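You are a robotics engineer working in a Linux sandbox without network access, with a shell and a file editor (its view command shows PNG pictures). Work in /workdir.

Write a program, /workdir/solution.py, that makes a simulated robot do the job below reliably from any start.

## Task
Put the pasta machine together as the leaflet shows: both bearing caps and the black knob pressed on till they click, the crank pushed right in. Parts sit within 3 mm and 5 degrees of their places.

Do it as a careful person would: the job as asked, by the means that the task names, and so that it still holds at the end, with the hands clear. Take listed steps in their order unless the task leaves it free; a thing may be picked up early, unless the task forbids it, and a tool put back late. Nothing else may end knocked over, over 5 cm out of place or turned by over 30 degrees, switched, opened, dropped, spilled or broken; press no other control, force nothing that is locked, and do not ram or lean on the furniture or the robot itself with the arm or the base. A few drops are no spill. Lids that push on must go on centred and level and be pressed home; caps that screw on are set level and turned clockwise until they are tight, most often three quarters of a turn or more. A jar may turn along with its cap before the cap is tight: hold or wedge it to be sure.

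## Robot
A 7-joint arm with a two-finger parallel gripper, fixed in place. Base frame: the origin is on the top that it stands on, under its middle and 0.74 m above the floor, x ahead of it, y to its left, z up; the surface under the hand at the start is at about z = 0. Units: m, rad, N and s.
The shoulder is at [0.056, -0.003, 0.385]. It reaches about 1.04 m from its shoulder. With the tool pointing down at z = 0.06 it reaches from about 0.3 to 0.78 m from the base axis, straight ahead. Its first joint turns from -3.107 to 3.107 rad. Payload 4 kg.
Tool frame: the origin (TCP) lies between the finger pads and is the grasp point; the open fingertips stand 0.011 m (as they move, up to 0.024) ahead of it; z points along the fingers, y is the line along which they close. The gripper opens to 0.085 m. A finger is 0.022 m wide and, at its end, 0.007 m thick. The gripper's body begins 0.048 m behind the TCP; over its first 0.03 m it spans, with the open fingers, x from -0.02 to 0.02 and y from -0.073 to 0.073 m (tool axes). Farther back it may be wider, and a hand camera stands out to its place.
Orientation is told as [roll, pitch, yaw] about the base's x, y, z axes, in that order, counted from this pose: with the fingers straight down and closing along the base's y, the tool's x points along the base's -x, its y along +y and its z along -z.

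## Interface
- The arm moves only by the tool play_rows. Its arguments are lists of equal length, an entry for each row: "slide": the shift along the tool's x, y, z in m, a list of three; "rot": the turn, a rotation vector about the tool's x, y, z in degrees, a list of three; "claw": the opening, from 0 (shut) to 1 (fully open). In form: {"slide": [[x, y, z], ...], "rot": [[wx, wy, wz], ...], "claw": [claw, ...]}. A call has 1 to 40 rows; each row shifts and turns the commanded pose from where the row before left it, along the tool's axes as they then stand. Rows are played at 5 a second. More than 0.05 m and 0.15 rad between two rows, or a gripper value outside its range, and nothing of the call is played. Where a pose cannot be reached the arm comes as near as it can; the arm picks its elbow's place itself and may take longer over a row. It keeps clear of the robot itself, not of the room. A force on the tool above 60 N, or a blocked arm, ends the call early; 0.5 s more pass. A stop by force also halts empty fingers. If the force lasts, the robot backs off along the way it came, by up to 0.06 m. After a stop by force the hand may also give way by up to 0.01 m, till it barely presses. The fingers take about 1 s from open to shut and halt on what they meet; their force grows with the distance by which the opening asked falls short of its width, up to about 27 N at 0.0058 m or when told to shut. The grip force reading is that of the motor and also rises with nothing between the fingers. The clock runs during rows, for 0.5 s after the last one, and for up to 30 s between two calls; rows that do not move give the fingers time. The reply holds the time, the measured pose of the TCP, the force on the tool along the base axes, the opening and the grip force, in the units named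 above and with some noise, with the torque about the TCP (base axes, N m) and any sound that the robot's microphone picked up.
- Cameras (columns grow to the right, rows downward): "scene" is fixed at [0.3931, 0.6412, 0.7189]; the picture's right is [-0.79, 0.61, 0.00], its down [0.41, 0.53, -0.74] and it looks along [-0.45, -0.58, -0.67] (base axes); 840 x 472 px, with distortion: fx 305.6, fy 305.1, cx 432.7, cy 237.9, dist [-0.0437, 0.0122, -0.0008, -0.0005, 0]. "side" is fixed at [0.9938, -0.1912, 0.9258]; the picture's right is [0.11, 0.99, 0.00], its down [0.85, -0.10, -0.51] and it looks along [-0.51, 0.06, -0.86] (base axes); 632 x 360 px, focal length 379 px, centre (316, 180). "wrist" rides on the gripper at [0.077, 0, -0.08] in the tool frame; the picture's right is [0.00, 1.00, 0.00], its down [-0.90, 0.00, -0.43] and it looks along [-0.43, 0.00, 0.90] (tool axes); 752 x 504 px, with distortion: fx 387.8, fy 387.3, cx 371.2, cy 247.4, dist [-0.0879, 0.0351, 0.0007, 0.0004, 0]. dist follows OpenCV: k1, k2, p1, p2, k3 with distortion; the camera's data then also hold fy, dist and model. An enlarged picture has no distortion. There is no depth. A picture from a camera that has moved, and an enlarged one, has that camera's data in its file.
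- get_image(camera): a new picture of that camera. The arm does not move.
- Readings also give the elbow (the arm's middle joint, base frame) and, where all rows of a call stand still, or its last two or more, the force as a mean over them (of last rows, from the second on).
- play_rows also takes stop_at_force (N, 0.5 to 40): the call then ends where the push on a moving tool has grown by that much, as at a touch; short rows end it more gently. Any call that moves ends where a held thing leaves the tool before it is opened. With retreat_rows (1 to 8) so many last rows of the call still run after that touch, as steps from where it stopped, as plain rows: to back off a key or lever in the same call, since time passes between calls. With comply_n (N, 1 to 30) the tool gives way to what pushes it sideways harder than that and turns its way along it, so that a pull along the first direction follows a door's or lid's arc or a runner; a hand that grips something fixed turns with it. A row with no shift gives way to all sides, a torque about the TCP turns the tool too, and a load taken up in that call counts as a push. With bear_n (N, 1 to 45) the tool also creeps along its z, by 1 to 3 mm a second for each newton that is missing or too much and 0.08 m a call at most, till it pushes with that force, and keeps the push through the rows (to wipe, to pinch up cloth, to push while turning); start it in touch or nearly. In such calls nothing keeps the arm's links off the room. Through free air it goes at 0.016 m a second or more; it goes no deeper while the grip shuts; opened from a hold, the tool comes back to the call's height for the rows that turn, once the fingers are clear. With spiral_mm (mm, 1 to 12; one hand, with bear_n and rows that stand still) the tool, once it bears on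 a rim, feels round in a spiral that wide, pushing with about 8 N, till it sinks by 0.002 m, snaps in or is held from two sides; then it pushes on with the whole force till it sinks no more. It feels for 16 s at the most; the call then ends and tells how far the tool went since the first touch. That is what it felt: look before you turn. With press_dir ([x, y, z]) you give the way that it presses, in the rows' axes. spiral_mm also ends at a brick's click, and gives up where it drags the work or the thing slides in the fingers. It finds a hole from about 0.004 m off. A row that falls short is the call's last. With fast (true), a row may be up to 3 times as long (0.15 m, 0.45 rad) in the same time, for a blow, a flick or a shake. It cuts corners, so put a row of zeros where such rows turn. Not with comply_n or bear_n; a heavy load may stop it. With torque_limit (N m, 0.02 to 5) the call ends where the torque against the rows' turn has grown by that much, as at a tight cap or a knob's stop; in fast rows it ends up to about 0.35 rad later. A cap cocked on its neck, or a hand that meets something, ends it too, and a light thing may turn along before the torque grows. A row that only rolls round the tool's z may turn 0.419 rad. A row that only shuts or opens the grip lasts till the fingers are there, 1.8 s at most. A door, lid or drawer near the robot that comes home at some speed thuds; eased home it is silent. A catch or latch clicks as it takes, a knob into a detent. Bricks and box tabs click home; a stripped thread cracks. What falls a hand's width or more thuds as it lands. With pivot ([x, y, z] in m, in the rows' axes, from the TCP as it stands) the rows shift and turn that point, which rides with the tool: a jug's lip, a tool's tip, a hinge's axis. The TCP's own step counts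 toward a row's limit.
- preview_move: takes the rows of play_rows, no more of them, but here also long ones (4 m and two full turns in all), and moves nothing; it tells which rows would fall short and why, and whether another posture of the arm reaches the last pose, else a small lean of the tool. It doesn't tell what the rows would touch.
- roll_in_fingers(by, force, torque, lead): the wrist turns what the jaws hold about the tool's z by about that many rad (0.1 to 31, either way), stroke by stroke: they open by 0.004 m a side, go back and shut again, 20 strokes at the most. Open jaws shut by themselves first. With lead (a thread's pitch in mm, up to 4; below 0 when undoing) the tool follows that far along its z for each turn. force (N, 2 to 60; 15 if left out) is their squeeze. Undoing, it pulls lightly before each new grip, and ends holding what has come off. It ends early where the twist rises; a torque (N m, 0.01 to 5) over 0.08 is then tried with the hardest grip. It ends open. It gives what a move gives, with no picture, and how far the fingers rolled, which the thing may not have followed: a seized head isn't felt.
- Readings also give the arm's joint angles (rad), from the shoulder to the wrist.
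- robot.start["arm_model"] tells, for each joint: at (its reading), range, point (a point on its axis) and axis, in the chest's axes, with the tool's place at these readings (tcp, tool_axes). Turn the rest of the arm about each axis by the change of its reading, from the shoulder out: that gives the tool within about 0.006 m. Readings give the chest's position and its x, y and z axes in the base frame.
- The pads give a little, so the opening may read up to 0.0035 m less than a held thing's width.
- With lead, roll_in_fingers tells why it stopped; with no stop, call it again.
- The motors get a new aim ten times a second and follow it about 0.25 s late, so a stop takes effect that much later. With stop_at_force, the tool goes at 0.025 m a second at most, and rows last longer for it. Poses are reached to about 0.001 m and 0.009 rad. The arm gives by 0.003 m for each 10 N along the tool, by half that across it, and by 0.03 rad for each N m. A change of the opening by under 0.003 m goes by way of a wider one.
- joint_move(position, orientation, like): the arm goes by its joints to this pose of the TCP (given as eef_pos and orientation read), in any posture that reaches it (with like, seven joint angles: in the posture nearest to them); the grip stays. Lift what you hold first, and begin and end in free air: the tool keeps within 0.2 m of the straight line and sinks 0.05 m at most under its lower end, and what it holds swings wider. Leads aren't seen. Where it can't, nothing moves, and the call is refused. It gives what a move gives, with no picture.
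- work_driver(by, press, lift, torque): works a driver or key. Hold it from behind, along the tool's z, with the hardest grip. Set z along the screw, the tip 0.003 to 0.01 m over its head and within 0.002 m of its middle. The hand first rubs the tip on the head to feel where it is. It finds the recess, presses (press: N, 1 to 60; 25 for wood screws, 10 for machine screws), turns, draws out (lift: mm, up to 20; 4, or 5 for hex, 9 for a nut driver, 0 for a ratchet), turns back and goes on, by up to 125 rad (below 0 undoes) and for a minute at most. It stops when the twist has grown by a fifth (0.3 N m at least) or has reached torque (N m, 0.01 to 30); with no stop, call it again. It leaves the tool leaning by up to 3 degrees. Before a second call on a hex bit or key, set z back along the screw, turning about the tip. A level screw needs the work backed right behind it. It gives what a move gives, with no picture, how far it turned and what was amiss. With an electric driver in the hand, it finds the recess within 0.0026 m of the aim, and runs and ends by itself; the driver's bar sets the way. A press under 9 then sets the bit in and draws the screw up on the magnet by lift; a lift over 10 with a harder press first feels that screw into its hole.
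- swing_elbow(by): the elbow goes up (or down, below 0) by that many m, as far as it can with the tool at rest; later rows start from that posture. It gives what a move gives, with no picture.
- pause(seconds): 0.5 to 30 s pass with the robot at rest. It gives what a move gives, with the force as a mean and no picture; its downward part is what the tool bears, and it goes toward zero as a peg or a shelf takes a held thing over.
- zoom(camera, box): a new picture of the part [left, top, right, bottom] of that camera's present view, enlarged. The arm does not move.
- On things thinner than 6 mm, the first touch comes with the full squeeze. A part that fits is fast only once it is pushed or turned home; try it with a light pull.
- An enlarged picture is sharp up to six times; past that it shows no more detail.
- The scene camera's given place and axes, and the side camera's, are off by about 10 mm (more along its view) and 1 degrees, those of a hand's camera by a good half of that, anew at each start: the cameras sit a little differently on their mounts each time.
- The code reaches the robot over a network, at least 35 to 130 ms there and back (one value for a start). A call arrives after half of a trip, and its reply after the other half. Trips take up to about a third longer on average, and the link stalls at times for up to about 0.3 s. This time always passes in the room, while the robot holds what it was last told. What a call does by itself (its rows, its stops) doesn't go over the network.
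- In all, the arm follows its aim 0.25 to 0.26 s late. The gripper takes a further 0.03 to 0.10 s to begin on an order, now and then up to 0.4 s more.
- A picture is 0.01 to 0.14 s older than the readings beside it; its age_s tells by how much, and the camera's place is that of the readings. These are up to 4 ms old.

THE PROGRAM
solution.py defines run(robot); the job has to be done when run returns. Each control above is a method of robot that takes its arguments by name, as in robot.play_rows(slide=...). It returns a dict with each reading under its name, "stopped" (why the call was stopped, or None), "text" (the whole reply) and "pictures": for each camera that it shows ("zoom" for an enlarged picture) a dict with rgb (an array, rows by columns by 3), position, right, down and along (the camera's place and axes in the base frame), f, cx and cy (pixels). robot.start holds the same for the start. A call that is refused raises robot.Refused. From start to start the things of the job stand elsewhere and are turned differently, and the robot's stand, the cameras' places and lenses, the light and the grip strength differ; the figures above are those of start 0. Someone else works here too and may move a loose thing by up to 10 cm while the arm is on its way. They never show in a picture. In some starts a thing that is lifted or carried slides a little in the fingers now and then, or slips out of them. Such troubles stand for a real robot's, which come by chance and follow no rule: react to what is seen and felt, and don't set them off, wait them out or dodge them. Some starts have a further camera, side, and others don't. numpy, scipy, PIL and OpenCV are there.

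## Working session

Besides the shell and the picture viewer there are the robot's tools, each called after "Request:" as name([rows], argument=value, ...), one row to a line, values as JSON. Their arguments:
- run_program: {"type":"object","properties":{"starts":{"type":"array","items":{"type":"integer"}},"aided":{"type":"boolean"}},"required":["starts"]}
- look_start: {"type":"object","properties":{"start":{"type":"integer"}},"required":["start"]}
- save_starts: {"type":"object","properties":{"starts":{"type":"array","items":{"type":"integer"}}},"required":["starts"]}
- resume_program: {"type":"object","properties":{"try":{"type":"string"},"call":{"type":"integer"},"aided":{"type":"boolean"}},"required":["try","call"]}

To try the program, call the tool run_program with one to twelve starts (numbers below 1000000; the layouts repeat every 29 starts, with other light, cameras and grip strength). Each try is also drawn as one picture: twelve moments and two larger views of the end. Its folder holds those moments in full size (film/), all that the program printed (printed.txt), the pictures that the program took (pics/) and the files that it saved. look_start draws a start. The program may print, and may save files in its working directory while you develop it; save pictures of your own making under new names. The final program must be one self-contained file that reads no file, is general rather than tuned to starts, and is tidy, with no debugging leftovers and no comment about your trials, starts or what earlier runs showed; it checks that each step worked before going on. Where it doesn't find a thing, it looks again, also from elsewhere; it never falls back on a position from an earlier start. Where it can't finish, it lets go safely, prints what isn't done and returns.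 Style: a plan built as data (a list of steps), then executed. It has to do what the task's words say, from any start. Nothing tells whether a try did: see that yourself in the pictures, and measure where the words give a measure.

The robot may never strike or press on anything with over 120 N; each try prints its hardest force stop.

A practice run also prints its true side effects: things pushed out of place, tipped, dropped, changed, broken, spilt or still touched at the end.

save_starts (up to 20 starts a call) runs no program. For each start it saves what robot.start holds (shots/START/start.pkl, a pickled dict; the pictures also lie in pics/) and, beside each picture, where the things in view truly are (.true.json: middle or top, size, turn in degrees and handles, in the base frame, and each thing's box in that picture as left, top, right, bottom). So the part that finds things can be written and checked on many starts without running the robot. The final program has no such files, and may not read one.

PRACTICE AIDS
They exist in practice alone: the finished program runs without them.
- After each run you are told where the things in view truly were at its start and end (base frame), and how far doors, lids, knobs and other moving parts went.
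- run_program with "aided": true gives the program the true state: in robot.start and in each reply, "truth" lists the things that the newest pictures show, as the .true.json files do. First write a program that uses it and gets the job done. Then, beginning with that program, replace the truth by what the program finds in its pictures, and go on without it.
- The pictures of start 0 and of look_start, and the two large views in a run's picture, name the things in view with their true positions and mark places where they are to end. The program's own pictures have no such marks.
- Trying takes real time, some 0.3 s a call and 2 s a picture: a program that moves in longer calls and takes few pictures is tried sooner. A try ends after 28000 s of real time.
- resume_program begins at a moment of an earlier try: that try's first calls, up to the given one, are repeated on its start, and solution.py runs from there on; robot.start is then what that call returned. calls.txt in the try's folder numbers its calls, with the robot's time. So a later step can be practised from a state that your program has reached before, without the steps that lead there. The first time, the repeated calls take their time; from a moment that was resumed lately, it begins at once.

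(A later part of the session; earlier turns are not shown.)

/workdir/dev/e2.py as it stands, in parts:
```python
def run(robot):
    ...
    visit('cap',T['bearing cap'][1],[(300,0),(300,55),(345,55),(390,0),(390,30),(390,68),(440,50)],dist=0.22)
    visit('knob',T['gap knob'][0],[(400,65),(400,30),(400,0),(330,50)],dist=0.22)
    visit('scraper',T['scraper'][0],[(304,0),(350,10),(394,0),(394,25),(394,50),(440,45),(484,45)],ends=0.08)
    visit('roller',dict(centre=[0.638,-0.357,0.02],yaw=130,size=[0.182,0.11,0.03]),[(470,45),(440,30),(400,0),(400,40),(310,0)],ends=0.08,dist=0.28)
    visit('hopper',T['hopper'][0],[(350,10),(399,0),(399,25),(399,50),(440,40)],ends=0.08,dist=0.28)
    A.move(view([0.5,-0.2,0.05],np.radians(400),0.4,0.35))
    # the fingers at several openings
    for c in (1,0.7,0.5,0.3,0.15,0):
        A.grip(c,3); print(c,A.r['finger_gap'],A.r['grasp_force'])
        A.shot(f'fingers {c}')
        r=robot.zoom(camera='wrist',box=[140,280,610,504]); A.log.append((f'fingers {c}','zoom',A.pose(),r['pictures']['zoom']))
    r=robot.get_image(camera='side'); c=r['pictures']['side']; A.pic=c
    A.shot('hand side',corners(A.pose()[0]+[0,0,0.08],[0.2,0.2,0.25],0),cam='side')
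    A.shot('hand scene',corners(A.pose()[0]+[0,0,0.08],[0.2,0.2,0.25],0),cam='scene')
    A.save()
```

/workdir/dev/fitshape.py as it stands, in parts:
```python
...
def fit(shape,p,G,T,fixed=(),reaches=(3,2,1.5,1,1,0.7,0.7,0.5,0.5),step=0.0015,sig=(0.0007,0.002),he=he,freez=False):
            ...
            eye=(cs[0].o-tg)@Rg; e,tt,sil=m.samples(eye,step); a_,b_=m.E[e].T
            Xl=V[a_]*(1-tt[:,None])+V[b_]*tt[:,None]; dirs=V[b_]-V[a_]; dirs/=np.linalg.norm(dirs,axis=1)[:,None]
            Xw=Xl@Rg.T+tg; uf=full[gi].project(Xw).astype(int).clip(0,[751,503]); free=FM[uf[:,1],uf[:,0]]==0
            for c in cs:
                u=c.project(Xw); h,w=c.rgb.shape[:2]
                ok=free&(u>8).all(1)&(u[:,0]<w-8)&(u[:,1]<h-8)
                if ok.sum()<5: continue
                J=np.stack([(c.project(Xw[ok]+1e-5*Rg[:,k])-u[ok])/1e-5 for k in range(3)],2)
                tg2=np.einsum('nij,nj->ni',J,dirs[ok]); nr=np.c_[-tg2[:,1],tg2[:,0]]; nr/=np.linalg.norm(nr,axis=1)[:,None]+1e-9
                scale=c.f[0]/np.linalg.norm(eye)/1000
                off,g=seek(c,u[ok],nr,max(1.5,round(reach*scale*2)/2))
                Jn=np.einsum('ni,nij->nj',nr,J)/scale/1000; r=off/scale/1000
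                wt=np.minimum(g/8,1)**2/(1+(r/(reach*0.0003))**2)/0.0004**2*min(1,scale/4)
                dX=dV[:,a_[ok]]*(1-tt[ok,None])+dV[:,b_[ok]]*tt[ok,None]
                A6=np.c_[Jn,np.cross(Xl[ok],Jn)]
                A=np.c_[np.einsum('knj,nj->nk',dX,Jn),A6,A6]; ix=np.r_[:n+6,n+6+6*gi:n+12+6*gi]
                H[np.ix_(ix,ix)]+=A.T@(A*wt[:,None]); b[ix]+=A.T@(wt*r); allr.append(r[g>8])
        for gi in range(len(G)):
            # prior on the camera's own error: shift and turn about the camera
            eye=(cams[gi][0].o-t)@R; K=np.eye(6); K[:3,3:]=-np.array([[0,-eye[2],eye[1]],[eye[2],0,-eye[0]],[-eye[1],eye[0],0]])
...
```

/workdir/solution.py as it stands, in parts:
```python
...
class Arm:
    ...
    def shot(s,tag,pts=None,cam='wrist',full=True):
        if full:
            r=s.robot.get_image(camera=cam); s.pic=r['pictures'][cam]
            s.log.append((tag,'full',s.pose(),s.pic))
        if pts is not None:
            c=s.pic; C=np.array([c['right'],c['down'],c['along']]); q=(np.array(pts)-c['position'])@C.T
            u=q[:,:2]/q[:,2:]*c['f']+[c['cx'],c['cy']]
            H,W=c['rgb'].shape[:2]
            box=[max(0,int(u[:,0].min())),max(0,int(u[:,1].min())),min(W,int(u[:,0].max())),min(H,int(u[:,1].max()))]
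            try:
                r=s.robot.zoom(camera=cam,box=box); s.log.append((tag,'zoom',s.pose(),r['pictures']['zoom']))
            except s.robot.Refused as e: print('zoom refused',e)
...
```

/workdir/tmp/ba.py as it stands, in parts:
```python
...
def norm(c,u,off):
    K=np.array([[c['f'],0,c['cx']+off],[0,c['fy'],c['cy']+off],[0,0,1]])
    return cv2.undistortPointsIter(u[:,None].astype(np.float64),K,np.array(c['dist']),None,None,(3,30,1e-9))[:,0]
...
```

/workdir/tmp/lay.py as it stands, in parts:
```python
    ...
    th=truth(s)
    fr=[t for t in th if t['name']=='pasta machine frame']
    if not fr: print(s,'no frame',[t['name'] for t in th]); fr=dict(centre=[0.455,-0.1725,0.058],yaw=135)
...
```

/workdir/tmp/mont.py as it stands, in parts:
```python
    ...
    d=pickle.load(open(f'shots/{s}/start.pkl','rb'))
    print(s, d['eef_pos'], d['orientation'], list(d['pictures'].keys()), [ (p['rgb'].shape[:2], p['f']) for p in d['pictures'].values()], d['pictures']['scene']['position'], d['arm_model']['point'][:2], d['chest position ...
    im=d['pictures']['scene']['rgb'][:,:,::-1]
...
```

```bash
mkdir -p /workdir/src; cd /workdir/src
cat > 10_head.py <<'E'
"""Puts the pasta machine together in the order of its leaflet.

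Things are found by matching models of their edges to the hand camera's pictures.
Poses are 4 x 4 matrices in metres; the models' dimensions are written in millimetres.
"""
import itertools
from dataclasses import dataclass

import cv2
import numpy as np
from numpy.linalg import inv, norm
from scipy.spatial import ConvexHull
from scipy.spatial.transform import Rotation

MM = 1e-3
X, Y, Z = 0, 1, 2
UP = np.array([0.0, 0.0, 1.0])


class Trouble(Exception):
    """Something did not go as planned."""


# ---------------------------------------------------------------- poses

def pose(place=(0, 0, 0), axes=np.eye(3)):
    T = np.eye(4)
    T[:3, :3], T[:3, 3] = axes, place
    return T


def shift(x=0.0, y=0.0, z=0.0):
    return pose(np.array([x, y, z]) * MM)


def turn(axis, degrees):
    return pose(axes=Rotation.from_rotvec(np.eye(3)[axis] * np.radians(degrees)).as_matrix())


def from_vector(v):
    return pose(v[:3], Rotation.from_rotvec(v[3:]).as_matrix())


def to_vector(T):
    return np.r_[T[:3, 3], Rotation.from_matrix(T[:3, :3]).as_rotvec()]


def carry(T, points):
    return points @ T[:3, :3].T + T[:3, 3]


def apart(A, B):
    """Distance in mm and angle in degrees between two poses."""
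    v = to_vector(inv(A) @ B)
    return norm(v[:3]) / MM, np.degrees(norm(v[3:]))


def between(A, B, share):
    v = to_vector(inv(A) @ B)
    return A @ from_vector(v * share)


def spread(x, y, z, roll, pitch, yaw):
    """Standard deviations of a pose, given in mm and degrees."""
    return np.r_[np.array([x, y, z]) * MM, np.radians([roll, pitch, yaw])]


def wrap(angle):
    return (angle + np.pi) % (2 * np.pi) - np.pi

E
cat > 20_shapes.py <<'E'

# ---------------------------------------------------------------- shapes

def box(x0, x1, y0, y1, z0, z1, rounding=0.0):
    corners = np.array(list(itertools.product((x0, x1), (y0, y1), (z0, z1))), float)
    if not rounding:
        return corners
    fan = np.array([c for c in itertools.product(range(5), repeat=3) if sum(c) == 4], float)
    fan /= norm(fan, axis=1)[:, None]
    side = np.sign(corners - corners.mean(0))
    return (corners[:, None] + rounding * side[:, None] * (fan - 1)).reshape(-1, 3)


def ring(axis, a, b, at, radius):
    t = np.linspace(0, 2 * np.pi, 24, endpoint=False)
    return np.insert(np.c_[a + radius * np.cos(t), b + radius * np.sin(t)], axis, at, axis=1)


def rod(axis, a, b, *profile):
    return np.vstack([ring(axis, a, b, at, radius) for at, radius in profile])


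def both_ends(*solids):
    return [solid * [side, 1, 1] for solid in solids for side in (-1, 1)]


def both_sides(*solids):
    return [solid * [1, side, 1] for solid in solids for side in (-1, 1)]


class Shape:
    """Convex solids, and outlines drawn on their faces, with all their edges."""

    def __init__(self, solids, outlines=()):
        self.planes, edges = [], []
        for index, points in enumerate(solids):
            hull = ConvexHull(points * MM)
            faces = hull.equations
            self.planes.append(faces[np.unique(faces.round(5), axis=0, return_index=True)[1]])
            for f, neighbours in enumerate(hull.neighbors):
                for corner, g in enumerate(neighbours):
                    if g > f and faces[f, :3] @ faces[g, :3] < 0.9999:
                        ends = hull.points[np.delete(hull.simplices[f], corner)]
                        edges.append((*ends, faces[f], faces[g], index))
        self.creases = len(edges)
        for points, normal in outlines:
            face = np.r_[normal, -points[0] @ normal * MM]
            edges += [(a * MM, b * MM, face, face, -1) for a, b in zip(points, np.roll(points, 1, 0))]
        self.start, self.end, self.left, self.right, self.owner = map(np.array, zip(*edges))
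        self.sharp = (np.sum(self.left[:, :3] * self.right[:, :3], 1) < 0.8) | (self.owner < 0)
        self.boxes = np.array([[points.min(0), points.max(0)] for points in solids]) * MM
        self.corners = box(*np.c_[self.boxes[:, 0].min(0), self.boxes[:, 1].max(0)].ravel())

    def hides(self, eye, points, owner=None):
        """Which of the points the shape hides from the eye, all in the shape's own axes."""
        rays = points - eye
        end = 1 - 0.4 * MM / norm(rays, axis=1)
        hidden = np.zeros(len(points), bool)
        for index, (planes, limits) in enumerate(zip(self.planes, self.boxes)):
            with np.errstate(divide='ignore', invalid='ignore'):
                slab = (limits[:, None] - eye) / rays
                near = np.flatnonzero(slab.min(0).max(1) < np.minimum(slab.max(0).min(1), end))
                if owner is not None:
                    near = near[owner[near] != index]
                slope = rays[near] @ planes[:, :3].T
                cut = -(planes @ np.r_[eye, 1] + 1e-5) / slope
            enter = np.where(slope < 0, cut, 0).max(1)
            leave = np.where(slope >= 0, cut, np.inf).min(1)
            hidden[near] |= enter < np.minimum(leave, end[near])
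        return hidden

    def visible_edges(self, eye, step):
        """Points along the edges that the eye sees, their directions, and which are contours."""
        left, right = self.left @ np.r_[eye, 1] > 0, self.right @ np.r_[eye, 1] > 0
        seen = np.flatnonzero((left ^ right) | (left & right & self.sharp))
        lengths = norm(self.end[seen] - self.start[seen], axis=1)
        total = np.cumsum(lengths)
        at = np.arange(step / 2, total[-1], step)
        i = np.searchsorted(total, at)
        edge = seen[i]
        along = (self.end[edge] - self.start[edge]) / lengths[i, None]
        points = self.end[edge] - along * (total[i] - at)[:, None]
        free = ~self.hides(eye, points, self.owner[edge])
        return points[free], along[free], (left ^ right)[edge][free]

    def distance(self, points):
        """Least distance from the points to the boxes round the solids."""
        outside = np.maximum(self.boxes[:, None, 0] - points, points - self.boxes[:, None, 1])
        return (norm(np.maximum(outside, 0), axis=2) + np.minimum(outside.max(2), 0)).min()


def frame_shape():
    """The origin is on the table between the cheeks; +x is the crank's side and -y the front."""
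    solids = [box(-105, 105, -100, 60, 0, 9.4, 2.7), box(-142.7, -99, -21.6, 21.6, 49.3, 93.9, 3.5),
              rod(Z, -125, 0, (93.9, 4), (104.4, 4), (106, 3)),
              rod(X, -13.5, 94.5, (101, 13), (124.3, 13), (125, 12.3))]
    solids += both_sides(box(-60, 60, 29.4, 33, 8.4, 11.3, 1.2))
    solids += both_ends(box(76.2, 92.1, -35.8, 35.8, 9.4, 65.4), box(76.2, 92.1, -8.1, 8.1, 65.4, 114),
                        *both_sides(box(76.2, 92.1, 18.9, 35.8, 65.4, 114)),
                        box(91.8, 101, -37.9, 37.9, 7.4, 114.2, 3.2),
                        box(79.4, 98.8, -83.9, -35.8, 52.2, 64.2),
                        rod(Z, 89, -72, (64.2, 4), (80.2, 4), (82.1, 2.9)))
    label = np.array([[-45, -93.1, 9.4], [45, -93.1, 9.4], [45, -77.2, 9.4], [-45, -77.2, 9.4]])
    return Shape(solids, [(label, UP), (ring(X, -13.5, 94.5, 125, 5.3), np.eye(3)[X])])


def tray_shape():
    return Shape([box(-71.4, 71.4, -25.7, 25.7, 0, 2.9), *both_sides(box(-71, 71, 25.7, 27.9, 0, 20.2, 1.1)),
                  *both_ends(box(71.4, 73.7, -25.4, 25.4, 0, 20.2, 1.1))])


def scraper_shape():
    blade = np.vstack([box(-74.2, 74.2, -8, 8, 0, 9.5), box(-74.2, 74.2, -2.3, 2.3, 0, 15)])
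    block = np.vstack([box(76.7, 90.8, -4.9, 4.9, 1.4, 23.7), box(76.7, 90.8, -3.4, 3.4, 0, 1.4)])
    return Shape([blade, box(-76.7, 76.7, -4.7, 4.7, 1.4, 12.6), *both_ends(block)])


def roller_shape():
    return Shape([rod(X, 0, 0, (-74.9, 12.5), (74.9, 12.5)),
                  *both_ends(rod(X, 0, 0, (74.9, 5), (89.2, 5), (91.1, 3.8)))])


def cap_shape():
    leg = np.vstack([box(-7.1, 7.1, 8.7, 18.2, 2.4, 13.6), box(-7.1, 7.1, 9.8, 17.1, 0, 2.4)])
    return Shape([box(-7.8, 7.8, -27, 27, 13.6, 29.6, 1.4), *both_sides(leg),
                  rod(Z, 0, 0, (29.6, 4), (39.6, 4), (41.8, 2.5))])


def hopper_shape():
    slope = ((18, 0), (27, 45.8))
    side = np.array([[x, y - wall, z] for x in (-69.1, 69.1) for y, z in slope for wall in (0, 2.9)])
    end = np.array([[x, y * s, z] for x in (69.1, 72) for y, z in slope for s in (-1, 1)])
    holes = [(hole, UP) for hole in both_ends(ring(Z, 84.3, 0, 23.7, 4.6))]
    return Shape([*both_sides(side), *both_ends(end, box(72, 95, -12, 12, 18.1, 23.7))], holes)


def lid_shape():
    return Shape([box(-72.9, 72.9, -27.8, 27.8, 6, 9.4), box(-67.5, 67.5, -22.3, 22.3, 0, 6),
                  rod(Z, 0, 0, (9.4, 7.6), (17, 7.6)),
                  rod(Z, 0, 0, (17, 7.6), (18.8, 10.9), (30.8, 10.9), (32.4, 9.4))])


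def noodle_shape():
    holes = [(hole, UP) for hole in both_ends(ring(Z, 89, 0, 32.5, 4.6))]
    return Shape([box(-66, 66, -21.1, 21.1, 0, 36), *both_sides(box(-67, 67, 21.1, 23.8, 0, 44.5)),
                  *both_ends(box(66, 75, -23.7, 23.7, 0, 50.2, 2.2), box(75, 100, -11, 11, 25.1, 32.5))], holes)


def crank_shape():
    """The tip is at the origin, the shaft lies along +x and the arm along +y."""
    def bend(x, y, angle):
        return np.vstack([carry(pose((x, y, 0)) @ turn(Z, a), ring(Y, 5.2, 0, 0, 5)) for a in (angle, angle + 30)])
    return Shape([rod(X, 0, 0, (0, 3.8), (1, 5), (50.5, 5)), rod(Y, 55.7, 0, (5.2, 5), (63, 5)),
                  rod(X, 68.2, 0, (60.9, 5), (69, 5)),
                  rod(X, 68.2, 0, (68.3, 8), (101.2, 10.9), (124.2, 9.1), (125.3, 8)),
                  *[bend(50.5, 5.2, a) for a in (-90, -60, -30)], *[bend(60.9, 63, a) for a in (90, 120, 150)]])


def knob_shape():
    return Shape([rod(Z, 0, 0, (0, 15.9), (19.3, 15.9), (19.8, 15.4))])


def leaflet_shape():
    """A card that leans back on a prop; the origin is the middle of its foot."""
    return Shape([np.array([[x, y, z] for x in (-210, 210) for y, z in ((0, 0), (130, 265), (193, 0))])])


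def stand_shape():
    """The robot's own foot, plate and pole."""
    return Shape([box(-96, 118, -134, 218, 66, 98), rod(Z, 0, 40, (0, 110), (66, 110)),
                  rod(Z, 60, 0, (98, 50), (440, 50)), rod(Z, -56, 178, (98, 32), (1200, 32))])


def finger_reach(gap):
    """How far the fingertips stand ahead of the TCP at this opening; both in mm."""
    return min(24.0, np.sqrt(57 ** 2 - (gap / 2 - 5) ** 2) - 32)


def hand_solids(gap):
    """The fingers with their linkage, the hand's body, its camera and the wrist, in tool axes."""
    def slab(half_width, *outline):
        return np.array([[x, y, z] for x in (-half_width, half_width) for y, z in outline])
    y, tip = gap / 2, finger_reach(gap)
    finger = slab(11, (y, tip), (y + 7, tip), (y + 13, tip - 30), (y + 13, tip - 38), (y, tip - 38))
    knuckle = slab(14, (y, tip - 38), (y + 15, tip - 34), (y + 32, tip - 48), (y + 32, tip - 57))
    outer = slab(17, (y + 19, tip - 51), (y + 32, tip - 51), (69, tip - 97), (55, tip - 106))
    inner = slab(19.5, (y - 9, tip - 42), (y + 2, tip - 42), (19, -80), (7, -80))
    return [*both_sides(finger, knuckle, outer, inner), box(-30, 30, -40, 40, -110, -63),
            box(-60, -30, -21, 21, -122, -76), box(66, 100, -18, 18, -110, -74),
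            box(40, 92, -46, 46, -172, -140), rod(Z, 0, 0, (-350, 47), (-110, 45))]


def skin(solids, step=8.0):
    """Points along the edges of convex solids, for checking clearances."""
    points = []
    for solid in solids:
        corners = solid if len(solid) < 16 else solid[::3]
        for a, b in itertools.combinations(corners, 2):
            points.append(np.linspace(a, b, int(norm(b - a) / step) + 2))
    points = np.vstack(points)
    keep = np.unique(np.round(points / (step / 2)), axis=0, return_index=True)[1]
    return np.vstack([*solids, points[keep]]) * MM

E
cat > 30_vision.py <<'E'

# ---------------------------------------------------------------- matching shapes to pictures

class Picture:
    """A picture with its camera; `mount` corrects the camera's stated pose."""

    def __init__(self, data, mount=np.eye(4), hand=None):
        u, _, v = np.linalg.svd(np.array([data['right'], data['down'], data['along']]).T)
        self.stated = pose(data['position'], u @ v)
        self.pose = self.stated @ mount
        self.focal = np.array([data['f'], data.get('fy', data['f'])])
        self.centre = np.array([data['cx'], data['cy']]) - 0.5
        self.distortion = data.get('dist') or [0.0] * 5
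        self.rgb = np.asarray(data['rgb'])
        self.size = np.array(self.rgb.shape[1::-1])
        self.tones = cv2.GaussianBlur(np.sqrt(self.rgb.astype(np.float32) * 255), (0, 0), 0.8)
        self.free = np.zeros(self.rgb.shape[:2], np.uint8)
        self.free[3:-3, 3:-3] = 1
        for solid in hand or ():
            self.blank(solid)

    @property
    def eye(self):
        return self.pose[:3, 3]

    def project(self, points):
        q = (points - self.eye) @ self.pose[:3, :3]
        x, y = np.moveaxis(q[..., :2] / np.maximum(q[..., 2:], MM), -1, 0)
        k1, k2, p1, p2, k3 = self.distortion
        r = np.minimum(x * x + y * y, 2.5)
        gain = 1 + r * (k1 + r * (k2 + r * k3))
        bent = np.stack([x * gain + 2 * p1 * x * y + p2 * (r + 2 * x * x),
                         y * gain + 2 * p2 * x * y + p1 * (r + 2 * y * y)], -1)
        return np.clip(bent * self.focal + self.centre, -5000, 5000)

    def blank(self, corners):
        """Leaves out the part of the picture that a convex solid covers."""
        outline = cv2.convexHull(self.project(corners).astype(np.int32))
        cv2.fillConvexPoly(self.free, outline, 0)
        cv2.polylines(self.free, [outline], True, 0, 13)

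    def lookup(self, image, pixels, *layer):
        u = np.clip(np.rint(pixels).astype(int), 0, self.size - 1)
        return image[(*layer, u[..., 1], u[..., 0])]

    def seek(self, pixels, normals, reach):
        """Offset and strength of the likeliest edge within `reach` pixels along each normal."""
        steps = np.arange(-reach - 1, reach + 1.01, 0.5)
        profile = 0
        for side in (-2, -1, 0, 1, 2):
            line = pixels + side * normals[:, ::-1] * [-1, 1]
            at = (line[:, None] + steps[:, None] * normals[:, None]).astype(np.float32)
            profile = profile + cv2.remap(self.tones, at, None, cv2.INTER_LINEAR, borderMode=cv2.BORDER_REPLICATE) / 5
        slope = norm(profile[:, 2:] - profile[:, :-2], axis=2)
        before, here, after = slope[:, :-2], slope[:, 1:-1], slope[:, 2:]
        steps = steps[2:-2]
        peaks = np.where((here >= before) & (here > after), here, 0)
        best = np.argmax(np.sqrt(peaks) * np.exp(-(steps / reach) ** 2), axis=1)
        at = np.arange(len(best)), best
        bend = np.minimum(before[at] - 2 * here[at] + after[at], -1e-6)
        return steps[best] + np.clip(0.25 * (before[at] - after[at]) / bend, -0.25, 0.25), peaks[at]


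def outline_in(picture, shape, T, others, step):
    """The shape's edge points that are in plain view, in base axes."""
    points, along, contour = shape.visible_edges(carry(inv(T), picture.eye), step)
    points, along = carry(T, points), along @ T[:3, :3].T
    seen = picture.lookup(picture.free, picture.project(points)) > 0
    for other, where in others:
        back = inv(where)
        seen[seen] = ~other.hides(carry(back, picture.eye), carry(back, points[seen]))
    return points[seen], along[seen], contour[seen]


class Match:
    """How a shape's edges lie against those in a picture, searched `reach` mm to each side."""

    def __init__(self, picture, shape, T, others, reach):
        scale = picture.focal[0] / norm(picture.eye - T[:3, 3])
        self.points, along, self.contour = outline_in(picture, shape, T, others, 5 / scale)
        self.pixels = picture.project(self.points)
        if len(self.points) < 10:
            raise Trouble('it is out of sight')
        gradient = np.stack([picture.project(self.points + 1e-5 * axis) - self.pixels for axis in np.eye(3)], 2) / 1e-5
        tangent = np.einsum('nij,nj->ni', gradient, along)
        normal = tangent[:, ::-1] * [-1, 1] / (norm(tangent, axis=1)[:, None] + 1e-9)
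        self.pull = np.einsum('ni,nij->nj', normal, gradient)
        reach = max(2.0, round(2 * reach * MM * scale) / 2)
        self.offset, self.strength = picture.seek(self.pixels, normal, reach)
        trust = np.minimum(self.strength / 8, 1) ** 2 / (1 + (self.offset / (0.3 * reach)) ** 2)
        self.weight = trust / 2.0 ** 2
        self.hit = (self.strength > 3) & (np.abs(self.offset) < max(1.2, 0.5 * MM * scale))

    def rows(self, axes):
        """How the edges' offsets change as the shape is shifted along and turned about these axes."""
        return np.c_[self.pull @ axes[:3, :3], np.cross(self.points - axes[:3, 3], self.pull) @ axes[:3, :3]]

    @property
    def support(self):
        return np.average(self.hit, weights=np.where(self.contour, 1, 0.3))


def refine(pictures, shape, T, others, axes, doubt, reaches=(3, 2, 1.5, 1, 0.7, 0.7)):
    """Moves the pose, within `doubt` about the given axes, till the edges match. Gives pose and support."""
    change = np.eye(4)
    for reach in reaches:
        matches = [Match(picture, shape, axes @ change @ inv(axes) @ T, others, reach) for picture in pictures]
        H, b = np.diag(doubt ** -2.0), -to_vector(change) / doubt ** 2
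        for match in matches:
            A = match.rows(axes)
            H += A.T @ (A * match.weight[:, None])
            b += A.T @ (match.weight * match.offset)
        change = from_vector(np.linalg.solve(H, b)) @ change
    return axes @ change @ inv(axes) @ T, np.mean([match.support for match in matches])


def calibrate(pictures, shape, T):
    """Finds the pose of a shape on the table and the hand camera's true mount from several views."""
    mount = np.eye(4)
    doubt = np.r_[spread(20, 20, 0.01, 0.001, 0.001, 5), spread(5, 5, 8, 0.6, 0.6, 0.6)]
    for reach in (9, 7, 5, 4, 3, 2, 1.5, 1, 1, 0.7, 0.7):
        H, b = np.diag(doubt ** -2.0), -np.r_[np.zeros(6), to_vector(mount)] / doubt ** 2
        matches = [Match(picture, shape, T, (), reach) for picture in pictures]
        for picture, match in zip(pictures, matches):
            A = np.c_[match.rows(T), -match.rows(picture.pose)]
            H += A.T @ (A * match.weight[:, None])
            b += A.T @ (match.weight * match.offset)
        step = np.linalg.solve(H, b)
        T, mount = T @ from_vector(step[:6]), mount @ from_vector(step[6:])
        for picture in pictures:
            picture.pose = picture.stated @ mount
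    return T, mount, min(match.support for match in matches)


def edge_maps(picture, slack):
    """For eight directions, how clear an edge runs within `slack` pixels of each pixel."""
    tones = cv2.GaussianBlur(picture.tones, (0, 0), 0.7)
    dx, dy = cv2.Sobel(tones, -1, 1, 0) / 4, cv2.Sobel(tones, -1, 0, 1) / 4
    xx, xy, yy = (dx * dx).sum(2), (dx * dy).sum(2), (dy * dy).sum(2)
    strength = np.sqrt(xx + yy)
    strength = np.maximum(strength - 0.7 * cv2.blur(strength, (9, 9)) - 1, 0)
    clear = strength / (strength + 5) * picture.free
    heading = 0.5 * np.arctan2(2 * xy, xx - yy)
    disc = cv2.getStructuringElement(cv2.MORPH_ELLIPSE, (2 * slack + 1,) * 2)
    maps = [cv2.dilate(clear * np.cos(heading - k * np.pi / 8) ** 12, disc) for k in range(8)]
    return np.array([cv2.blur(layer, (slack | 1,) * 2) for layer in maps])


def sweep(picture, maps, shape, T, others, changes, samples=120):
    """Edge score of the shape at T after each of the changes (poses applied in base axes)."""
    points, along, contour = outline_in(picture, shape, T, others, 2 * MM)
    if len(points) < 10:
        return np.zeros(len(changes))
    pick = np.linspace(0, len(points) - 1, min(samples, len(points))).astype(int)
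    ends = np.vstack([points[pick], points[pick] + along[pick] * MM])
    pixels, ahead = np.split(picture.project(ends @ changes[:, :3, :3].transpose(0, 2, 1) + changes[:, None, :3, 3]), 2, 1)
    du, dv = np.moveaxis(ahead - pixels, -1, 0)
    layer = np.rint(np.arctan2(du, -dv) * 8 / np.pi).astype(int) % 8
    weight = np.where(contour[pick], 1, 0.4) * np.maximum(picture.lookup(picture.free, pixels), 0.3)
    return (picture.lookup(maps, pixels, layer) * weight).sum(1) / weight.sum(1)


def grid(axes, shifts, turns):
    """All pairs of a shift along and a turn about the axes, as changes in base axes."""
    changes = np.repeat(np.array(turns), len(shifts), 0)
    changes[:, :3, 3] = np.tile(np.array(shifts) * MM, (len(turns), 1))
    return axes @ changes @ inv(axes)

E
cat > 40_arm.py <<'E'

# ---------------------------------------------------------------- the arm

SHOULDER = np.array([0.06, 0.0, 0.385])
UPPER_ARM, FOREARM, WRIST_TO_TCP = 0.4208, 0.3143, 0.3095
WRIST_RANGE = (0.256, 0.722)
JOINT_RANGE = np.array([[-2.6, 2.6], [-0.45, 2.0], [0.1, 2.5], [-1.9, 1.9], [0.2, 1.95], [-2.9, 2.9]])
TOOL_DOWN = turn(X, 180)


def wrist_of(T):
    return T[:3, 3] - WRIST_TO_TCP * T[:3, 2]


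def joints_for(T):
    """The six joint angles that reach a tool pose with the elbow straight up."""
    x, y, z = wrist_of(T) - SHOULDER
    span = np.clip(norm([x, y, z]), 0.2, UPPER_ARM + FOREARM - 1e-4)
    elbow = np.arccos((span ** 2 - UPPER_ARM ** 2 - FOREARM ** 2) / (2 * UPPER_ARM * FOREARM))
    lean = np.arctan2(np.hypot(x, y), z) - np.arctan2(FOREARM * np.sin(elbow), UPPER_ARM + FOREARM * np.cos(elbow))
    heading = np.arctan2(y, x)
    W = Rotation.from_euler('ZY', [heading, lean + elbow]).as_matrix().T @ T[:3, :3]
    return np.array([heading, lean, elbow, np.arctan2(W[1, 2], W[0, 2]), np.arccos(np.clip(W[2, 2], -1, 1)),
                     np.arctan2(-W[2, 1], W[2, 0])])


def tool_at(joints):
    heading, lean, elbow, twist, bend, roll = np.degrees(joints)
    return (pose(SHOULDER) @ turn(Z, heading) @ turn(Y, lean) @ pose(UP * UPPER_ARM) @ turn(Y, elbow)
            @ pose(UP * FOREARM) @ turn(Z, twist) @ turn(Y, bend) @ turn(Z, roll + 180) @ pose(UP * WRIST_TO_TCP))


def reachable(T):
    joints = joints_for(T)
    return (WRIST_RANGE[0] <= norm(wrist_of(T) - SHOULDER) <= WRIST_RANGE[1]
            and np.all((JOINT_RANGE[:, 0] <= joints) & (joints <= JOINT_RANGE[:, 1])))


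def raised(T, height):
    """The pose lifted to at least this height, and drawn in or pushed out to stay within reach."""
    T = pose(UP * max(0.0, height - T[2, 3])) @ T
    x, y, z = wrist_of(T) - SHOULDER
    near, far = np.sqrt(np.maximum(np.square(WRIST_RANGE) - z * z, 0.04))
    return pose(np.array([x, y, 0]) * (np.clip(np.hypot(x, y), near + 1e-4, far - 1e-4) / np.hypot(x, y) - 1)) @ T


def straight(A, B, step=20.0, angle=6.0):
    """Poses from A to B along a line, at most `step` mm and `angle` degrees apart."""
    distance, turned = apart(A, B)
    count = int(np.ceil(max(distance / step, turned / angle, 1e-6)))
    return [between(A, B, (i + 1) / count) for i in range(count)]


def swung(A, B):
    """Poses from A to B as the joints turn evenly, easing in and out."""
    a, b = joints_for(A), joints_for(B)
    coarse = [tool_at(a + (b - a) * share) for share in np.linspace(0, 1, 9)]
    length = np.sum([apart(p, q) for p, q in zip(coarse, coarse[1:])], 0)
    count = int(max(length[0] / 26, length[1] / 5, np.abs(b - a).max() / 0.1)) + 2
    shares = np.linspace(0, 1, count + 1)[1:-1]
    return [tool_at(a + (b - a) * (s - 0.08 * np.sin(2 * np.pi * s))) for s in shares] + [B]


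class Arm:
    """Plays poses as rows and keeps track of the pose that was last commanded."""

    def __init__(self, robot):
        self.robot = robot
        self.read(robot.start)
        self.aim = self.tool
        self.claw = min(1.0, self.gap / 85)

    def read(self, reply):
        self.reply = reply
        self.tool = pose(reply['eef_pos'], Rotation.from_euler('xyz', reply['orientation']).as_matrix()) @ turn(Y, 180)
        self.gap = reply['finger_gap'] / MM
        self.force = np.array(reply['contact_force'])

    def play(self, path, **options):
        """Follows the poses. Tells whether the arm was stopped on the way."""
        poses = []
        for T in path:
            poses += straight(poses[-1] if poses else self.aim, T, 45, 8)
        for first in range(0, len(poses), 40):
            part = poses[first:first + 40]
            steps = np.array([to_vector(inv(a) @ b) for a, b in zip([self.aim, *part], part)])
            self.read(self.robot.play_rows(slide=steps[:, :3].tolist(), rot=np.degrees(steps[:, 3:]).tolist(),
                                           claw=[self.claw] * len(part), **options))
            self.aim = part[-1]
            if self.reply['stopped']:
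                self.aim = self.tool
                return True
        return False

    def go(self, path):
        if self.play(path):
            raise Trouble('the arm was stopped: ' + str(self.reply['stopped']))

    def settle(self, T, tolerance=0.5, tries=4):
        """Goes to a pose close by and nudges the tool till it is there."""
        self.go(straight(self.aim, T, 8, 3))
        for _ in range(tries):
            distance, angle = apart(self.tool, T)
            if distance < tolerance and angle < 0.6 * tolerance:
                break
            self.aim = between(self.aim, self.tool, 0.7)
            self.go([T])

    def fingers(self, gap):
        self.claw = float(np.clip(gap / 85, 0, 1))
        self.play([self.aim])

    def raise_elbow(self):
        if abs(self.reply['joint angles'][2]) > 0.4:
            self.read(self.robot.swing_elbow(by=0.3))
            self.aim = self.tool

E
cat > /workdir/build.sh <<'E'
#!/bin/bash
cd /workdir/src
cat [1-7]*.py > /workdir/solution.py
for f in "$@"; do cat /workdir/dev/$f.py >> /workdir/solution.py; done
python3 -m py_compile /workdir/solution.py
E
chmod +x /workdir/build.sh; cd /workdir; ./build.sh; python3 - <<'E'
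from solution import *
import pickle,time
np.set_printoptions(precision=3,suppress=True,linewidth=200)
for s in (0,1,11,13):
    d=pickle.load(open(f'shots/{s}/start.pkl','rb'))
    a=Arm(type('R',(),dict(start=d)))
    q=joints_for(a.tool); print(q,d['joint angles'],apart(tool_at(q),a.tool))
t=time.time()
for f in (frame_shape,tray_shape,scraper_shape,roller_shape,cap_shape,hopper_shape,lid_shape,noodle_shape,crank_shape,knob_shape): s=f(); print(len(s.start),end=' ')
print(time.time()-t, len(skin(hand_solids(40))))
E
```

```text
[-0.969  0.205  1.709  0.     1.227  2.173] [-0.906, 0.202, 0.08, 1.712, -0.017, 1.227, -2.15] (np.float64(1.3597399555105182e-13), np.float64(3.7598180692186814e-14))
[-0.824  0.363  1.56   0.     1.219  2.318] [-0.782, 0.361, 0.063, 1.56, -0.023, 1.22, -2.292] (np.float64(9.614813431917819e-14), np.float64(1.8928782421169546e-14))
[-1.02   0.378  1.749  0.     1.015  2.12 ] [-0.935, 0.375, 0.119, 1.754, -0.051, 1.016, -2.068] (np.float64(1.3597399555105182e-13), np.float64(2.2428123805983585e-14))
[-0.991  0.33   1.652  0.     1.16   2.15 ] [-0.944, 0.326, 0.068, 1.655, -0.024, 1.161, -2.122] (np.float64(5.551115123125783e-14), np.float64(1.4589155765805443e-14))
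2428 1132 66 312 456 120 264 708 864 120 0.09201812744140625 3961
```

```bash
cd /workdir/src
cat > 60_plan.py <<'E'

# ---------------------------------------------------------------- the plan

@dataclass(frozen=True, eq=False)
class Kind:
    """A sort of part: how it looks, how it lies ready, and how the fingers hold it."""
    name: str
    shape: Shape
    colour: str
    width: float                   # between the pads, mm
    hold: tuple                    # middle of the patch that the pads press on, mm
    depth: float                   # how far below that the fingertips may go, mm
    tilt: float = 15               # the tilt of the hand that shows the held part best, degrees
    headings: tuple = (0, 180)     # on which sides of the part the camera may stand, degrees
    offsets: tuple = (0,)          # other holds along the part, mm
    ready: np.ndarray = None       # how it lies on the table
    twins: tuple = (0, 180)        # turns about its z that leave it looking the same, degrees


@dataclass(frozen=True, eq=False)
class Step:
    title: str
    kind: Kind
    seat: np.ndarray               # the part's place in the frame's axes
    travel: float                  # from where it first meets the machine to its seat, mm
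    push: float = 0                # force that makes it click, N
    slack: float = 8               # how far the fingers may open there, mm


ALL_ROUND = tuple(range(0, 360, 30))
TRAY = Kind('crumb tray', tray_shape(), 'green', 56, (0, 0, 13), 8, offsets=(0, 6, 12))
SCRAPER = Kind('scraper', scraper_shape(), 'cream', 16, (0, 0, 6), 4.5, tilt=5, offsets=(5,))
ROLLER = Kind('steel roller', roller_shape(), 'steel', 25, (0, 0, 0), 9, tilt=10, ready=shift(z=20))
CAP = Kind('bearing cap', cap_shape(), 'black', 54, (0, 0, 23), 6.5, tilt=0)
HOPPER = Kind('hopper', hopper_shape(), 'cream', 54, (0, 0, 45), 18)
LID = Kind('hopper lid', lid_shape(), 'orange', 21.8, (0, 0, 25), 12, tilt=10)
NOODLE = Kind('noodle attachment', noodle_shape(), 'steel', 47.6, (0, 0, 37), 8)
CRANK = Kind('crank', crank_shape(), 'steel', 10, (38, 0, 0), 6.5, tilt=0,
             ready=shift(z=5) @ turn(Y, -4.6) @ turn(X, -2.2), twins=(0,))
KNOB = Kind('gap knob', knob_shape(), 'black', 31.8, (0, 0, 12), 7, tilt=0, headings=ALL_ROUND, twins=ALL_ROUND)

PLAN = [
    Step('crumb tray between the rails', TRAY, shift(0, 0, 9.4), 106),
    Step('rear scraper into its slots', SCRAPER, shift(0, 13.5, 65.4), 49, slack=6),
    Step('front scraper into its slots', SCRAPER, shift(0, -13.5, 65.4), 49, slack=4),
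    Step('rear roller into its slots', ROLLER, shift(0, 13.5, 94.5), 32, slack=6),
    Step('front roller into its slots', ROLLER, shift(0, -13.5, 94.5) @ turn(X, 48), 32, slack=5),
    Step('left bearing cap on till it clicks', CAP, shift(-84.3, 0, 100.4), 14, push=35),
    Step('right bearing cap on till it clicks', CAP, shift(84.3, 0, 100.4), 14, push=35),
    Step('hopper onto the pins of the caps', HOPPER, shift(0, 0, 112), 13),
    Step('lid onto the hopper', LID, shift(0, 0, 151.8), 6),
    Step('noodle attachment onto the front pins', NOODLE, shift(0, -72, 39.1), 18),
    Step('crank right into its socket', CRANK, shift(100.5, -13.5, 94.5), 25, push=25),
    Step('knob on till it clicks', KNOB, shift(-125, 0, 93.9), 12, push=35),
]

E
cat > 70_job.py <<'E'

# ---------------------------------------------------------------- carrying it out

FRAME, LEAFLET, STAND = frame_shape(), leaflet_shape(), stand_shape()
ON_TABLE = spread(10, 10, 0.7, 0.3, 0.3, 8)
IN_HAND = spread(5, 0.7, 5, 1.5, 8, 1.5)
SEATED = spread(3, 3, 3, 2, 2, 2)


@dataclass(eq=False)
class Part:
    kind: Kind
    pose: np.ndarray
    fitted: bool = False


def note(*words):
    pass


def grip_on(kind, heading, tilt, offset):
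    """The tool's pose in the part's axes."""
    t = np.radians(tilt)
    past = (kind.depth - 11 * abs(np.sin(t))) / np.cos(t)
    return (shift(*kind.hold) @ turn(Z, heading) @ shift(x=offset) @ TOOL_DOWN @ turn(Y, tilt)
            @ shift(z=past - finger_reach(kind.width)))


class Job:
    def __init__(self, robot):
        self.robot, self.arm = robot, Arm(robot)
        self.mount = np.eye(4)
        self.frame = self.leaflet = None
        self.parts = []
        self.held = self.in_hand = None
        self.skins = {}

    # -------- what is where

    def scenery(self, without=None):
        things = [(FRAME, self.frame), (LEAFLET, self.leaflet), (STAND, np.eye(4))]
        things += [(part.kind.shape, part.pose) for part in self.parts if part not in (without, self.held)]
        return [(shape, T) for shape, T in things if T is not None]

    def photo(self):
        data = self.robot.get_image(camera='wrist')['pictures']['wrist']
        fingers = [carry(self.arm.tool, solid * MM) for solid in hand_solids(self.arm.gap)[:8]]
        return Picture(data, self.mount, fingers)

    def clearance(self, T, gap, without=None, load=False):
        """How far the hand at this pose, and with `load` what it holds, stays from everything else, in mm."""
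        gap = round(gap)
        if gap not in self.skins:
            self.skins[gap] = skin(hand_solids(gap))
        points = self.skins[gap]
        if load and self.held:
            points = np.vstack([points, carry(self.in_hand, skin([self.held.kind.shape.corners / MM]))])
        points = carry(T, points)
        least = points[:, 2].min() + 3 * MM
        for shape, where in self.scenery(without):
            local = carry(inv(where), points)
            if shape is LEAFLET:
                least = min(least, (local @ shape.planes[0][:, :3].T + shape.planes[0][:, 3]).max(1).min() - 8 * MM)
                continue
            near = np.all((local > shape.corners[0] - 0.04) & (local < shape.corners[-1] + 0.04), 1)
            if near.any():
                least = min(least, shape.distance(local[near]))
        return least / MM

    # -------- moving about

    def travel(self, goal):
        """Goes up, across and down to the goal, as low as is safely clear of everything."""
        start, gap = self.arm.aim, self.arm.gap
        for height in (0.0, 0.12, 0.15, 0.18, 0.21, 0.24, 0.28, 0.33, 0.40):
            a, b = raised(start, height), raised(goal, height)
            across = swung(a, b)
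            margin = min(22, *(self.clearance(T, gap, load=True) - 2 for T in (a, b))) if height == 0 else 22
            if all(self.clearance(T, gap, load=True) >= margin for T in [a, *across]):
                break
        note('travel', height, len(across))
        self.arm.go(straight(start, a) + across + straight(b, goal))
        self.arm.raise_elbow()

    def step_to(self, goal, step=15):
        self.arm.go(straight(self.arm.aim, goal, step, 4))

    def view_of(self, target, heading, tilt, distance):
        """The tool pose whose camera looks at the target, standing on its `heading` side."""
        return (pose(target) @ turn(Z, heading) @ TOOL_DOWN @ turn(Y, tilt) @ shift(77, 0, -80)
                @ shift(-77, 0, 80) @ turn(Y, -25.5) @ shift(z=-distance) @ turn(Y, 25.5) @ shift(-77, 0, 80))

    def measure_frame(self):
        """Views the frame from several sides, which also tells how the hand's camera is mounted."""
        middle = carry(self.frame, np.array([-0.005, -0.015, 0.06]))
        outward = np.degrees(np.arctan2(*(middle - SHOULDER)[1::-1]))
        pictures = []
        for heading, tilt, distance in ((-75, 10, 330), (-20, 0, 290), (35, 15, 420), (90, 5, 300)):
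            self.travel(raised(self.view_of(middle, outward + heading, tilt, distance), 0))
            pictures.append(self.photo())
        self.frame, self.mount, support = calibrate(pictures, FRAME, self.frame)
        note('frame', self.frame, to_vector(self.mount), support)

    # -------- picking up

    def choose_grip(self, step, part):
        """The grip and the seat that suit both picking the part up and putting it in."""
        kind, options = part.kind, []
        for heading, twin, tilt, offset in itertools.product(kind.headings, kind.twins, range(-35, 40, 5), kind.offsets):
            grip, seat = grip_on(kind, heading, tilt, offset), self.frame @ step.seat @ turn(Z, twin)
            ends = [part.pose @ grip, seat @ grip]
            if all(reachable(T) and reachable(pose(UP * 0.05) @ T) for T in ends):
                strain = sum(abs(joints_for(T)[5]) for T in ends)
                options.append((abs(tilt - kind.tilt) / 10 + abs(offset) / 10 + strain / 3, len(options), grip, seat))
        best = None
        for cost, _, grip, seat in sorted(options):
            if best and cost >= best[0]:
                break
            room = min(self.clearance(part.pose @ grip, kind.width + 12, part),
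                       self.clearance(seat @ grip, kind.width + step.slack, part) + 2)
            cost += max(0, 4 - room)
            if not best or cost < best[0]:
                best = cost, room, grip, seat
        if not best:
            raise Trouble('there is no way to hold it')
        note('grip', best[:2], joints_for(part.pose @ best[2]), joints_for(best[3] @ best[2]))
        return best[2:]

    def look_at(self, part):
        """Takes a picture and brings the pose of a part on the table up to date."""
        picture, others = self.photo(), self.scenery(part)
        axes = pose(carry(part.pose, part.kind.shape.corners.mean(0)))
        part.pose, support = refine([picture], part.kind.shape, part.pose, others, axes, ON_TABLE, (6, 4, 3, 2, 1.5, 1, 0.7, 0.7))
        note('look', part, support, picture)

    def pick(self, step, part):
        kind = part.kind
        grip, seat = self.choose_grip(step, part)
        self.arm.fingers(85)
        self.travel(raised(pose(UP * 0.10) @ part.pose @ grip, 0))
        self.look_at(part)
        self.arm.fingers(min(85, kind.width + 14))
        self.arm.settle(pose(UP * (kind.depth + 20) * MM) @ part.pose @ grip, 1.0)
        self.look_at(part)
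        if self.arm.play(straight(self.arm.aim, part.pose @ grip, 4), stop_at_force=6):
            raise Trouble('the fingers met something on the way down')
        self.arm.settle(part.pose @ grip, 0.8, 2)
        self.arm.fingers(0)
        note('closed', self.arm.gap, self.arm.reply['grasp_force'], self.arm.force, to_vector(inv(part.pose @ grip) @ self.arm.tool))
        if abs(self.arm.gap - kind.width + 1.5) > 4:
            raise Trouble('the fingers did not close on it')
        self.held, self.in_hand = part, inv(self.arm.tool) @ part.pose
        self.step_to(pose(UP * 0.03) @ self.arm.aim, 8)
        self.look_at_held()
        return seat

    # -------- putting in

    def look_at_held(self):
        picture, part, tool = self.photo(), self.held, self.arm.tool
        axes = pose(carry(tool @ self.in_hand, np.array(part.kind.hold) * MM), tool[:3, :3])
        part.pose, support = refine([picture], part.kind.shape, tool @ self.in_hand, self.scenery(), axes, IN_HAND)
        note('held', part, support, picture, to_vector(inv(axes) @ part.pose @ inv(tool @ self.in_hand) @ axes), self.arm.gap, self.arm.force)
        self.in_hand = inv(tool) @ part.pose
        return picture

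    def height_over(self, seat):
        return (self.arm.tool @ self.in_hand - seat)[2, 3] / MM

    def put_in(self, step, seat):
        def over(height):
            return pose(UP * height * MM) @ seat @ inv(self.in_hand)
        self.travel(over(step.travel + 25))
        self.look_at_held()
        for attempt in range(3):
            self.arm.settle(over(step.travel + 4), 1.0, 1)
            picture = self.look_at_held()
            local, support = refine([picture], FRAME, self.frame, [*self.scenery()[3:], (self.held.kind.shape, self.held.pose)], self.frame, spread(1, 1, 1, 0.1, 0.1, 0.2), (1.5, 1, 0.7, 0.7))
            note('local', to_vector(inv(self.frame) @ local), support)
            self.arm.settle(over(step.travel + 3))
            note('settled', to_vector(inv(seat) @ self.arm.tool @ self.in_hand))
            heights = [step.travel + 3 - 1.2 * i for i in range(1, 7)]
            heights += [*np.arange(heights[-1] - 4, 4, -4), *np.arange(min(heights[-1] - 1, 3), -4, -1.0)]
            self.arm.play([over(h) for h in heights], stop_at_force=8)
            note('down', to_vector(inv(seat) @ self.arm.tool @ self.in_hand), self.arm.force, self.arm.reply['text'])
            if self.height_over(seat) < (8 if step.push else 2):
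                break
        if step.push:
            self.arm.play(straight(self.arm.aim, pose(UP * -0.016) @ self.arm.aim, 1), stop_at_force=step.push)
            note('press', to_vector(inv(seat) @ self.arm.tool @ self.in_hand), self.arm.force, self.arm.reply['text'])
        self.let_go(step, seat)

    def let_go(self, step, seat):
        part = self.held
        self.arm.fingers(part.kind.width + step.slack)
        note('open', self.arm.gap, self.arm.force, self.arm.reply['text'])
        self.held, part.pose, part.fitted = None, seat, True
        away = self.arm.aim @ shift(z=-20)
        self.arm.go(straight(self.arm.aim, away, 7) + straight(away, pose(UP * max(0.05, 0.14 - away[2, 3])) @ away))
        self.arm.fingers(85)
        picture = self.photo()
        part.pose, support = refine([picture], part.kind.shape, seat, self.scenery(part), seat, SEATED)
        note('seated', part, support, picture, to_vector(inv(seat) @ part.pose))

    def do(self, step):
        part = min((p for p in self.parts if p.kind is step.kind and not p.fitted), key=lambda p: norm(p.pose[:3, 3]))
        self.put_in(step, self.pick(step, part))

E
cat > /workdir/dev/dbg.py <<'E'

import pickle, os, time
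np.set_printoptions(precision=2, suppress=True, linewidth=200)
LOG=open('log.txt','w'); COUNT=[0]; JOB=[None]
def fmt(w):
    if isinstance(w,np.ndarray) and w.shape==(4,4): return '<%s %s>'%(w[:3,3]*1e3,Rotation.from_matrix(w[:3,:3]).as_euler('xyz',degrees=True))
    if isinstance(w,np.ndarray) and w.shape==(6,) and np.abs(w[:3]).max()<0.2: return '[%s %s]'%(w[:3]*1e3,np.degrees(w[3:]))
    if isinstance(w,(float,np.floating)): return '%.2f'%w
    if isinstance(w,tuple): return '('+' '.join(fmt(x) for x in w)+')'
    if isinstance(w,Part): return w.kind.name+fmt(w.pose)
    if isinstance(w,str) and 'eef_pos' in w: return ' | '.join(l for l in w.split('\n') if l.split(':')[0] not in ('time_s','eef_pos','orientation','contact_force','torque','finger_gap','grasp_force','joint angles','elbow','chest position','chest axes'))[:400]
    return str(w)
def note(*words):
    job=JOB[0]; out=[]
    for w in words:
        if isinstance(w,Picture):
            im=(255*(w.rgb[:,:,::-1]/255.)**0.7).astype(np.uint8).copy()
            im[w.free==0]//=2
            for p in words:
                if isinstance(p,Part):
                    pts,_,_=outline_in(w,p.kind.shape,p.pose,job.scenery(p),0.002)
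                    for q in w.project(pts): cv2.circle(im,tuple((q*16).astype(int)),11,(0,255,0),-1,cv2.LINE_AA,4)
            COUNT[0]+=1; cv2.putText(im,'%d %s'%(COUNT[0],words[0]),(5,20),0,0.6,(0,255,255),2)
            cv2.imwrite('o%03d.jpg'%COUNT[0],im,[cv2.IMWRITE_JPEG_QUALITY,88]); out.append('#%d'%COUNT[0])
        else: out.append(fmt(w))
    print('%4d %.0fs'%(CALLS[0],job.arm.reply['time_s']),*out,file=LOG,flush=True)
CALLS=[0]
class Spy:
    def __init__(s,robot): s.robot=robot; s.start=robot.start; s.Refused=robot.Refused; s.truth=robot.start.get('truth'); s.pics=[]
    def __getattr__(s,name):
        f=getattr(s.robot,name)
        def g(**k):
            r=f(**k); CALLS[0]+=1
            if r.get('truth'): s.truth=r['truth']
            if name=='get_image' and JOB[0]:
                j=JOB[0]; d=dict(r['pictures'][k['camera']]); d['rgb']=cv2.imencode('.jpg',d['rgb'],[cv2.IMWRITE_JPEG_QUALITY,95])[1]
                s.pics.append(dict(call=CALLS[0],data=d,tool=j.arm.tool,gap=j.arm.gap,truth=r.get('truth'),mount=j.mount,frame=j.frame,held=j.held and j.held.kind.name,in_hand=j.in_hand))
            return r
        return g
KINDS={k.name:k for k in (TRAY,SCRAPER,ROLLER,CAP,HOPPER,LID,NOODLE,CRANK,KNOB)}
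def from_truth(t):
    c=np.array(t['centre']); yaw=t['yaw']; base=pose([c[0],c[1],0])
    if t['name']=='pasta machine frame': return base@turn(Z,yaw)@shift(8.8,20)
    if t['name']=='leaflet': return base@turn(Z,yaw)@shift(0,-96.5)
    if t['name']=='crank': return base@turn(Z,yaw)@shift(-62.8,-36.4)@CRANK.ready
    if t['name']=='steel roller': return base@turn(Z,yaw+90)@ROLLER.ready
    return base@turn(Z,yaw)
def seed(job,truth):
    job.frame=from_truth(dict(name='pasta machine frame',centre=[0.455,-0.1725],yaw=135))
    for t in truth:
        if t['name'] in KINDS: job.parts.append(Part(KINDS[t['name']],from_truth(t)))
        elif t['name']=='leaflet': job.leaflet=from_truth(t)
        elif t['name']=='pasta machine frame': job.frame=from_truth(t)
def state(job):
    return dict(mount=job.mount,frame=job.frame,leaflet=job.leaflet,parts=[(p.kind.name,p.pose,p.fitted) for p in job.parts],aim=job.arm.aim,claw=job.arm.claw,held=job.held and job.parts.index(job.held),in_hand=job.in_hand)
def restore(job,d):
    job.mount,job.frame,job.leaflet=d['mount'],d['frame'],d['leaflet']; job.parts=[Part(KINDS[n],T,f) for n,T,f in d['parts']]
    job.arm.aim,job.arm.claw=d['aim'],d['claw']; job.in_hand=d['in_hand']
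    job.held=None if d['held'] is None else job.parts[d['held']]
def checkpoint(job,tag):
    pickle.dump(state(job),open('state_%s.pkl'%tag,'wb')); note('=== state',tag)
E
cat > /workdir/dev/t1.py <<'E'

def run(robot):
    spy=Spy(robot); job=Job(spy); JOB[0]=job
    seed(job,spy.truth)
    try:
        job.step_to(raised(job.arm.aim,0.36)); job.arm.raise_elbow()
        job.measure_frame()
        for i,step in enumerate(PLAN[:9]):
            checkpoint(job,i); note('STEP',step.title)
            job.do(step)
        checkpoint(job,9)
    except Trouble as e: note('TROUBLE',e); print('TROUBLE',e)
    finally: pickle.dump(spy.pics,open('pics.pkl','wb'))
E
cd /workdir; ./build.sh dbg t1
```

```text
(no output)
```

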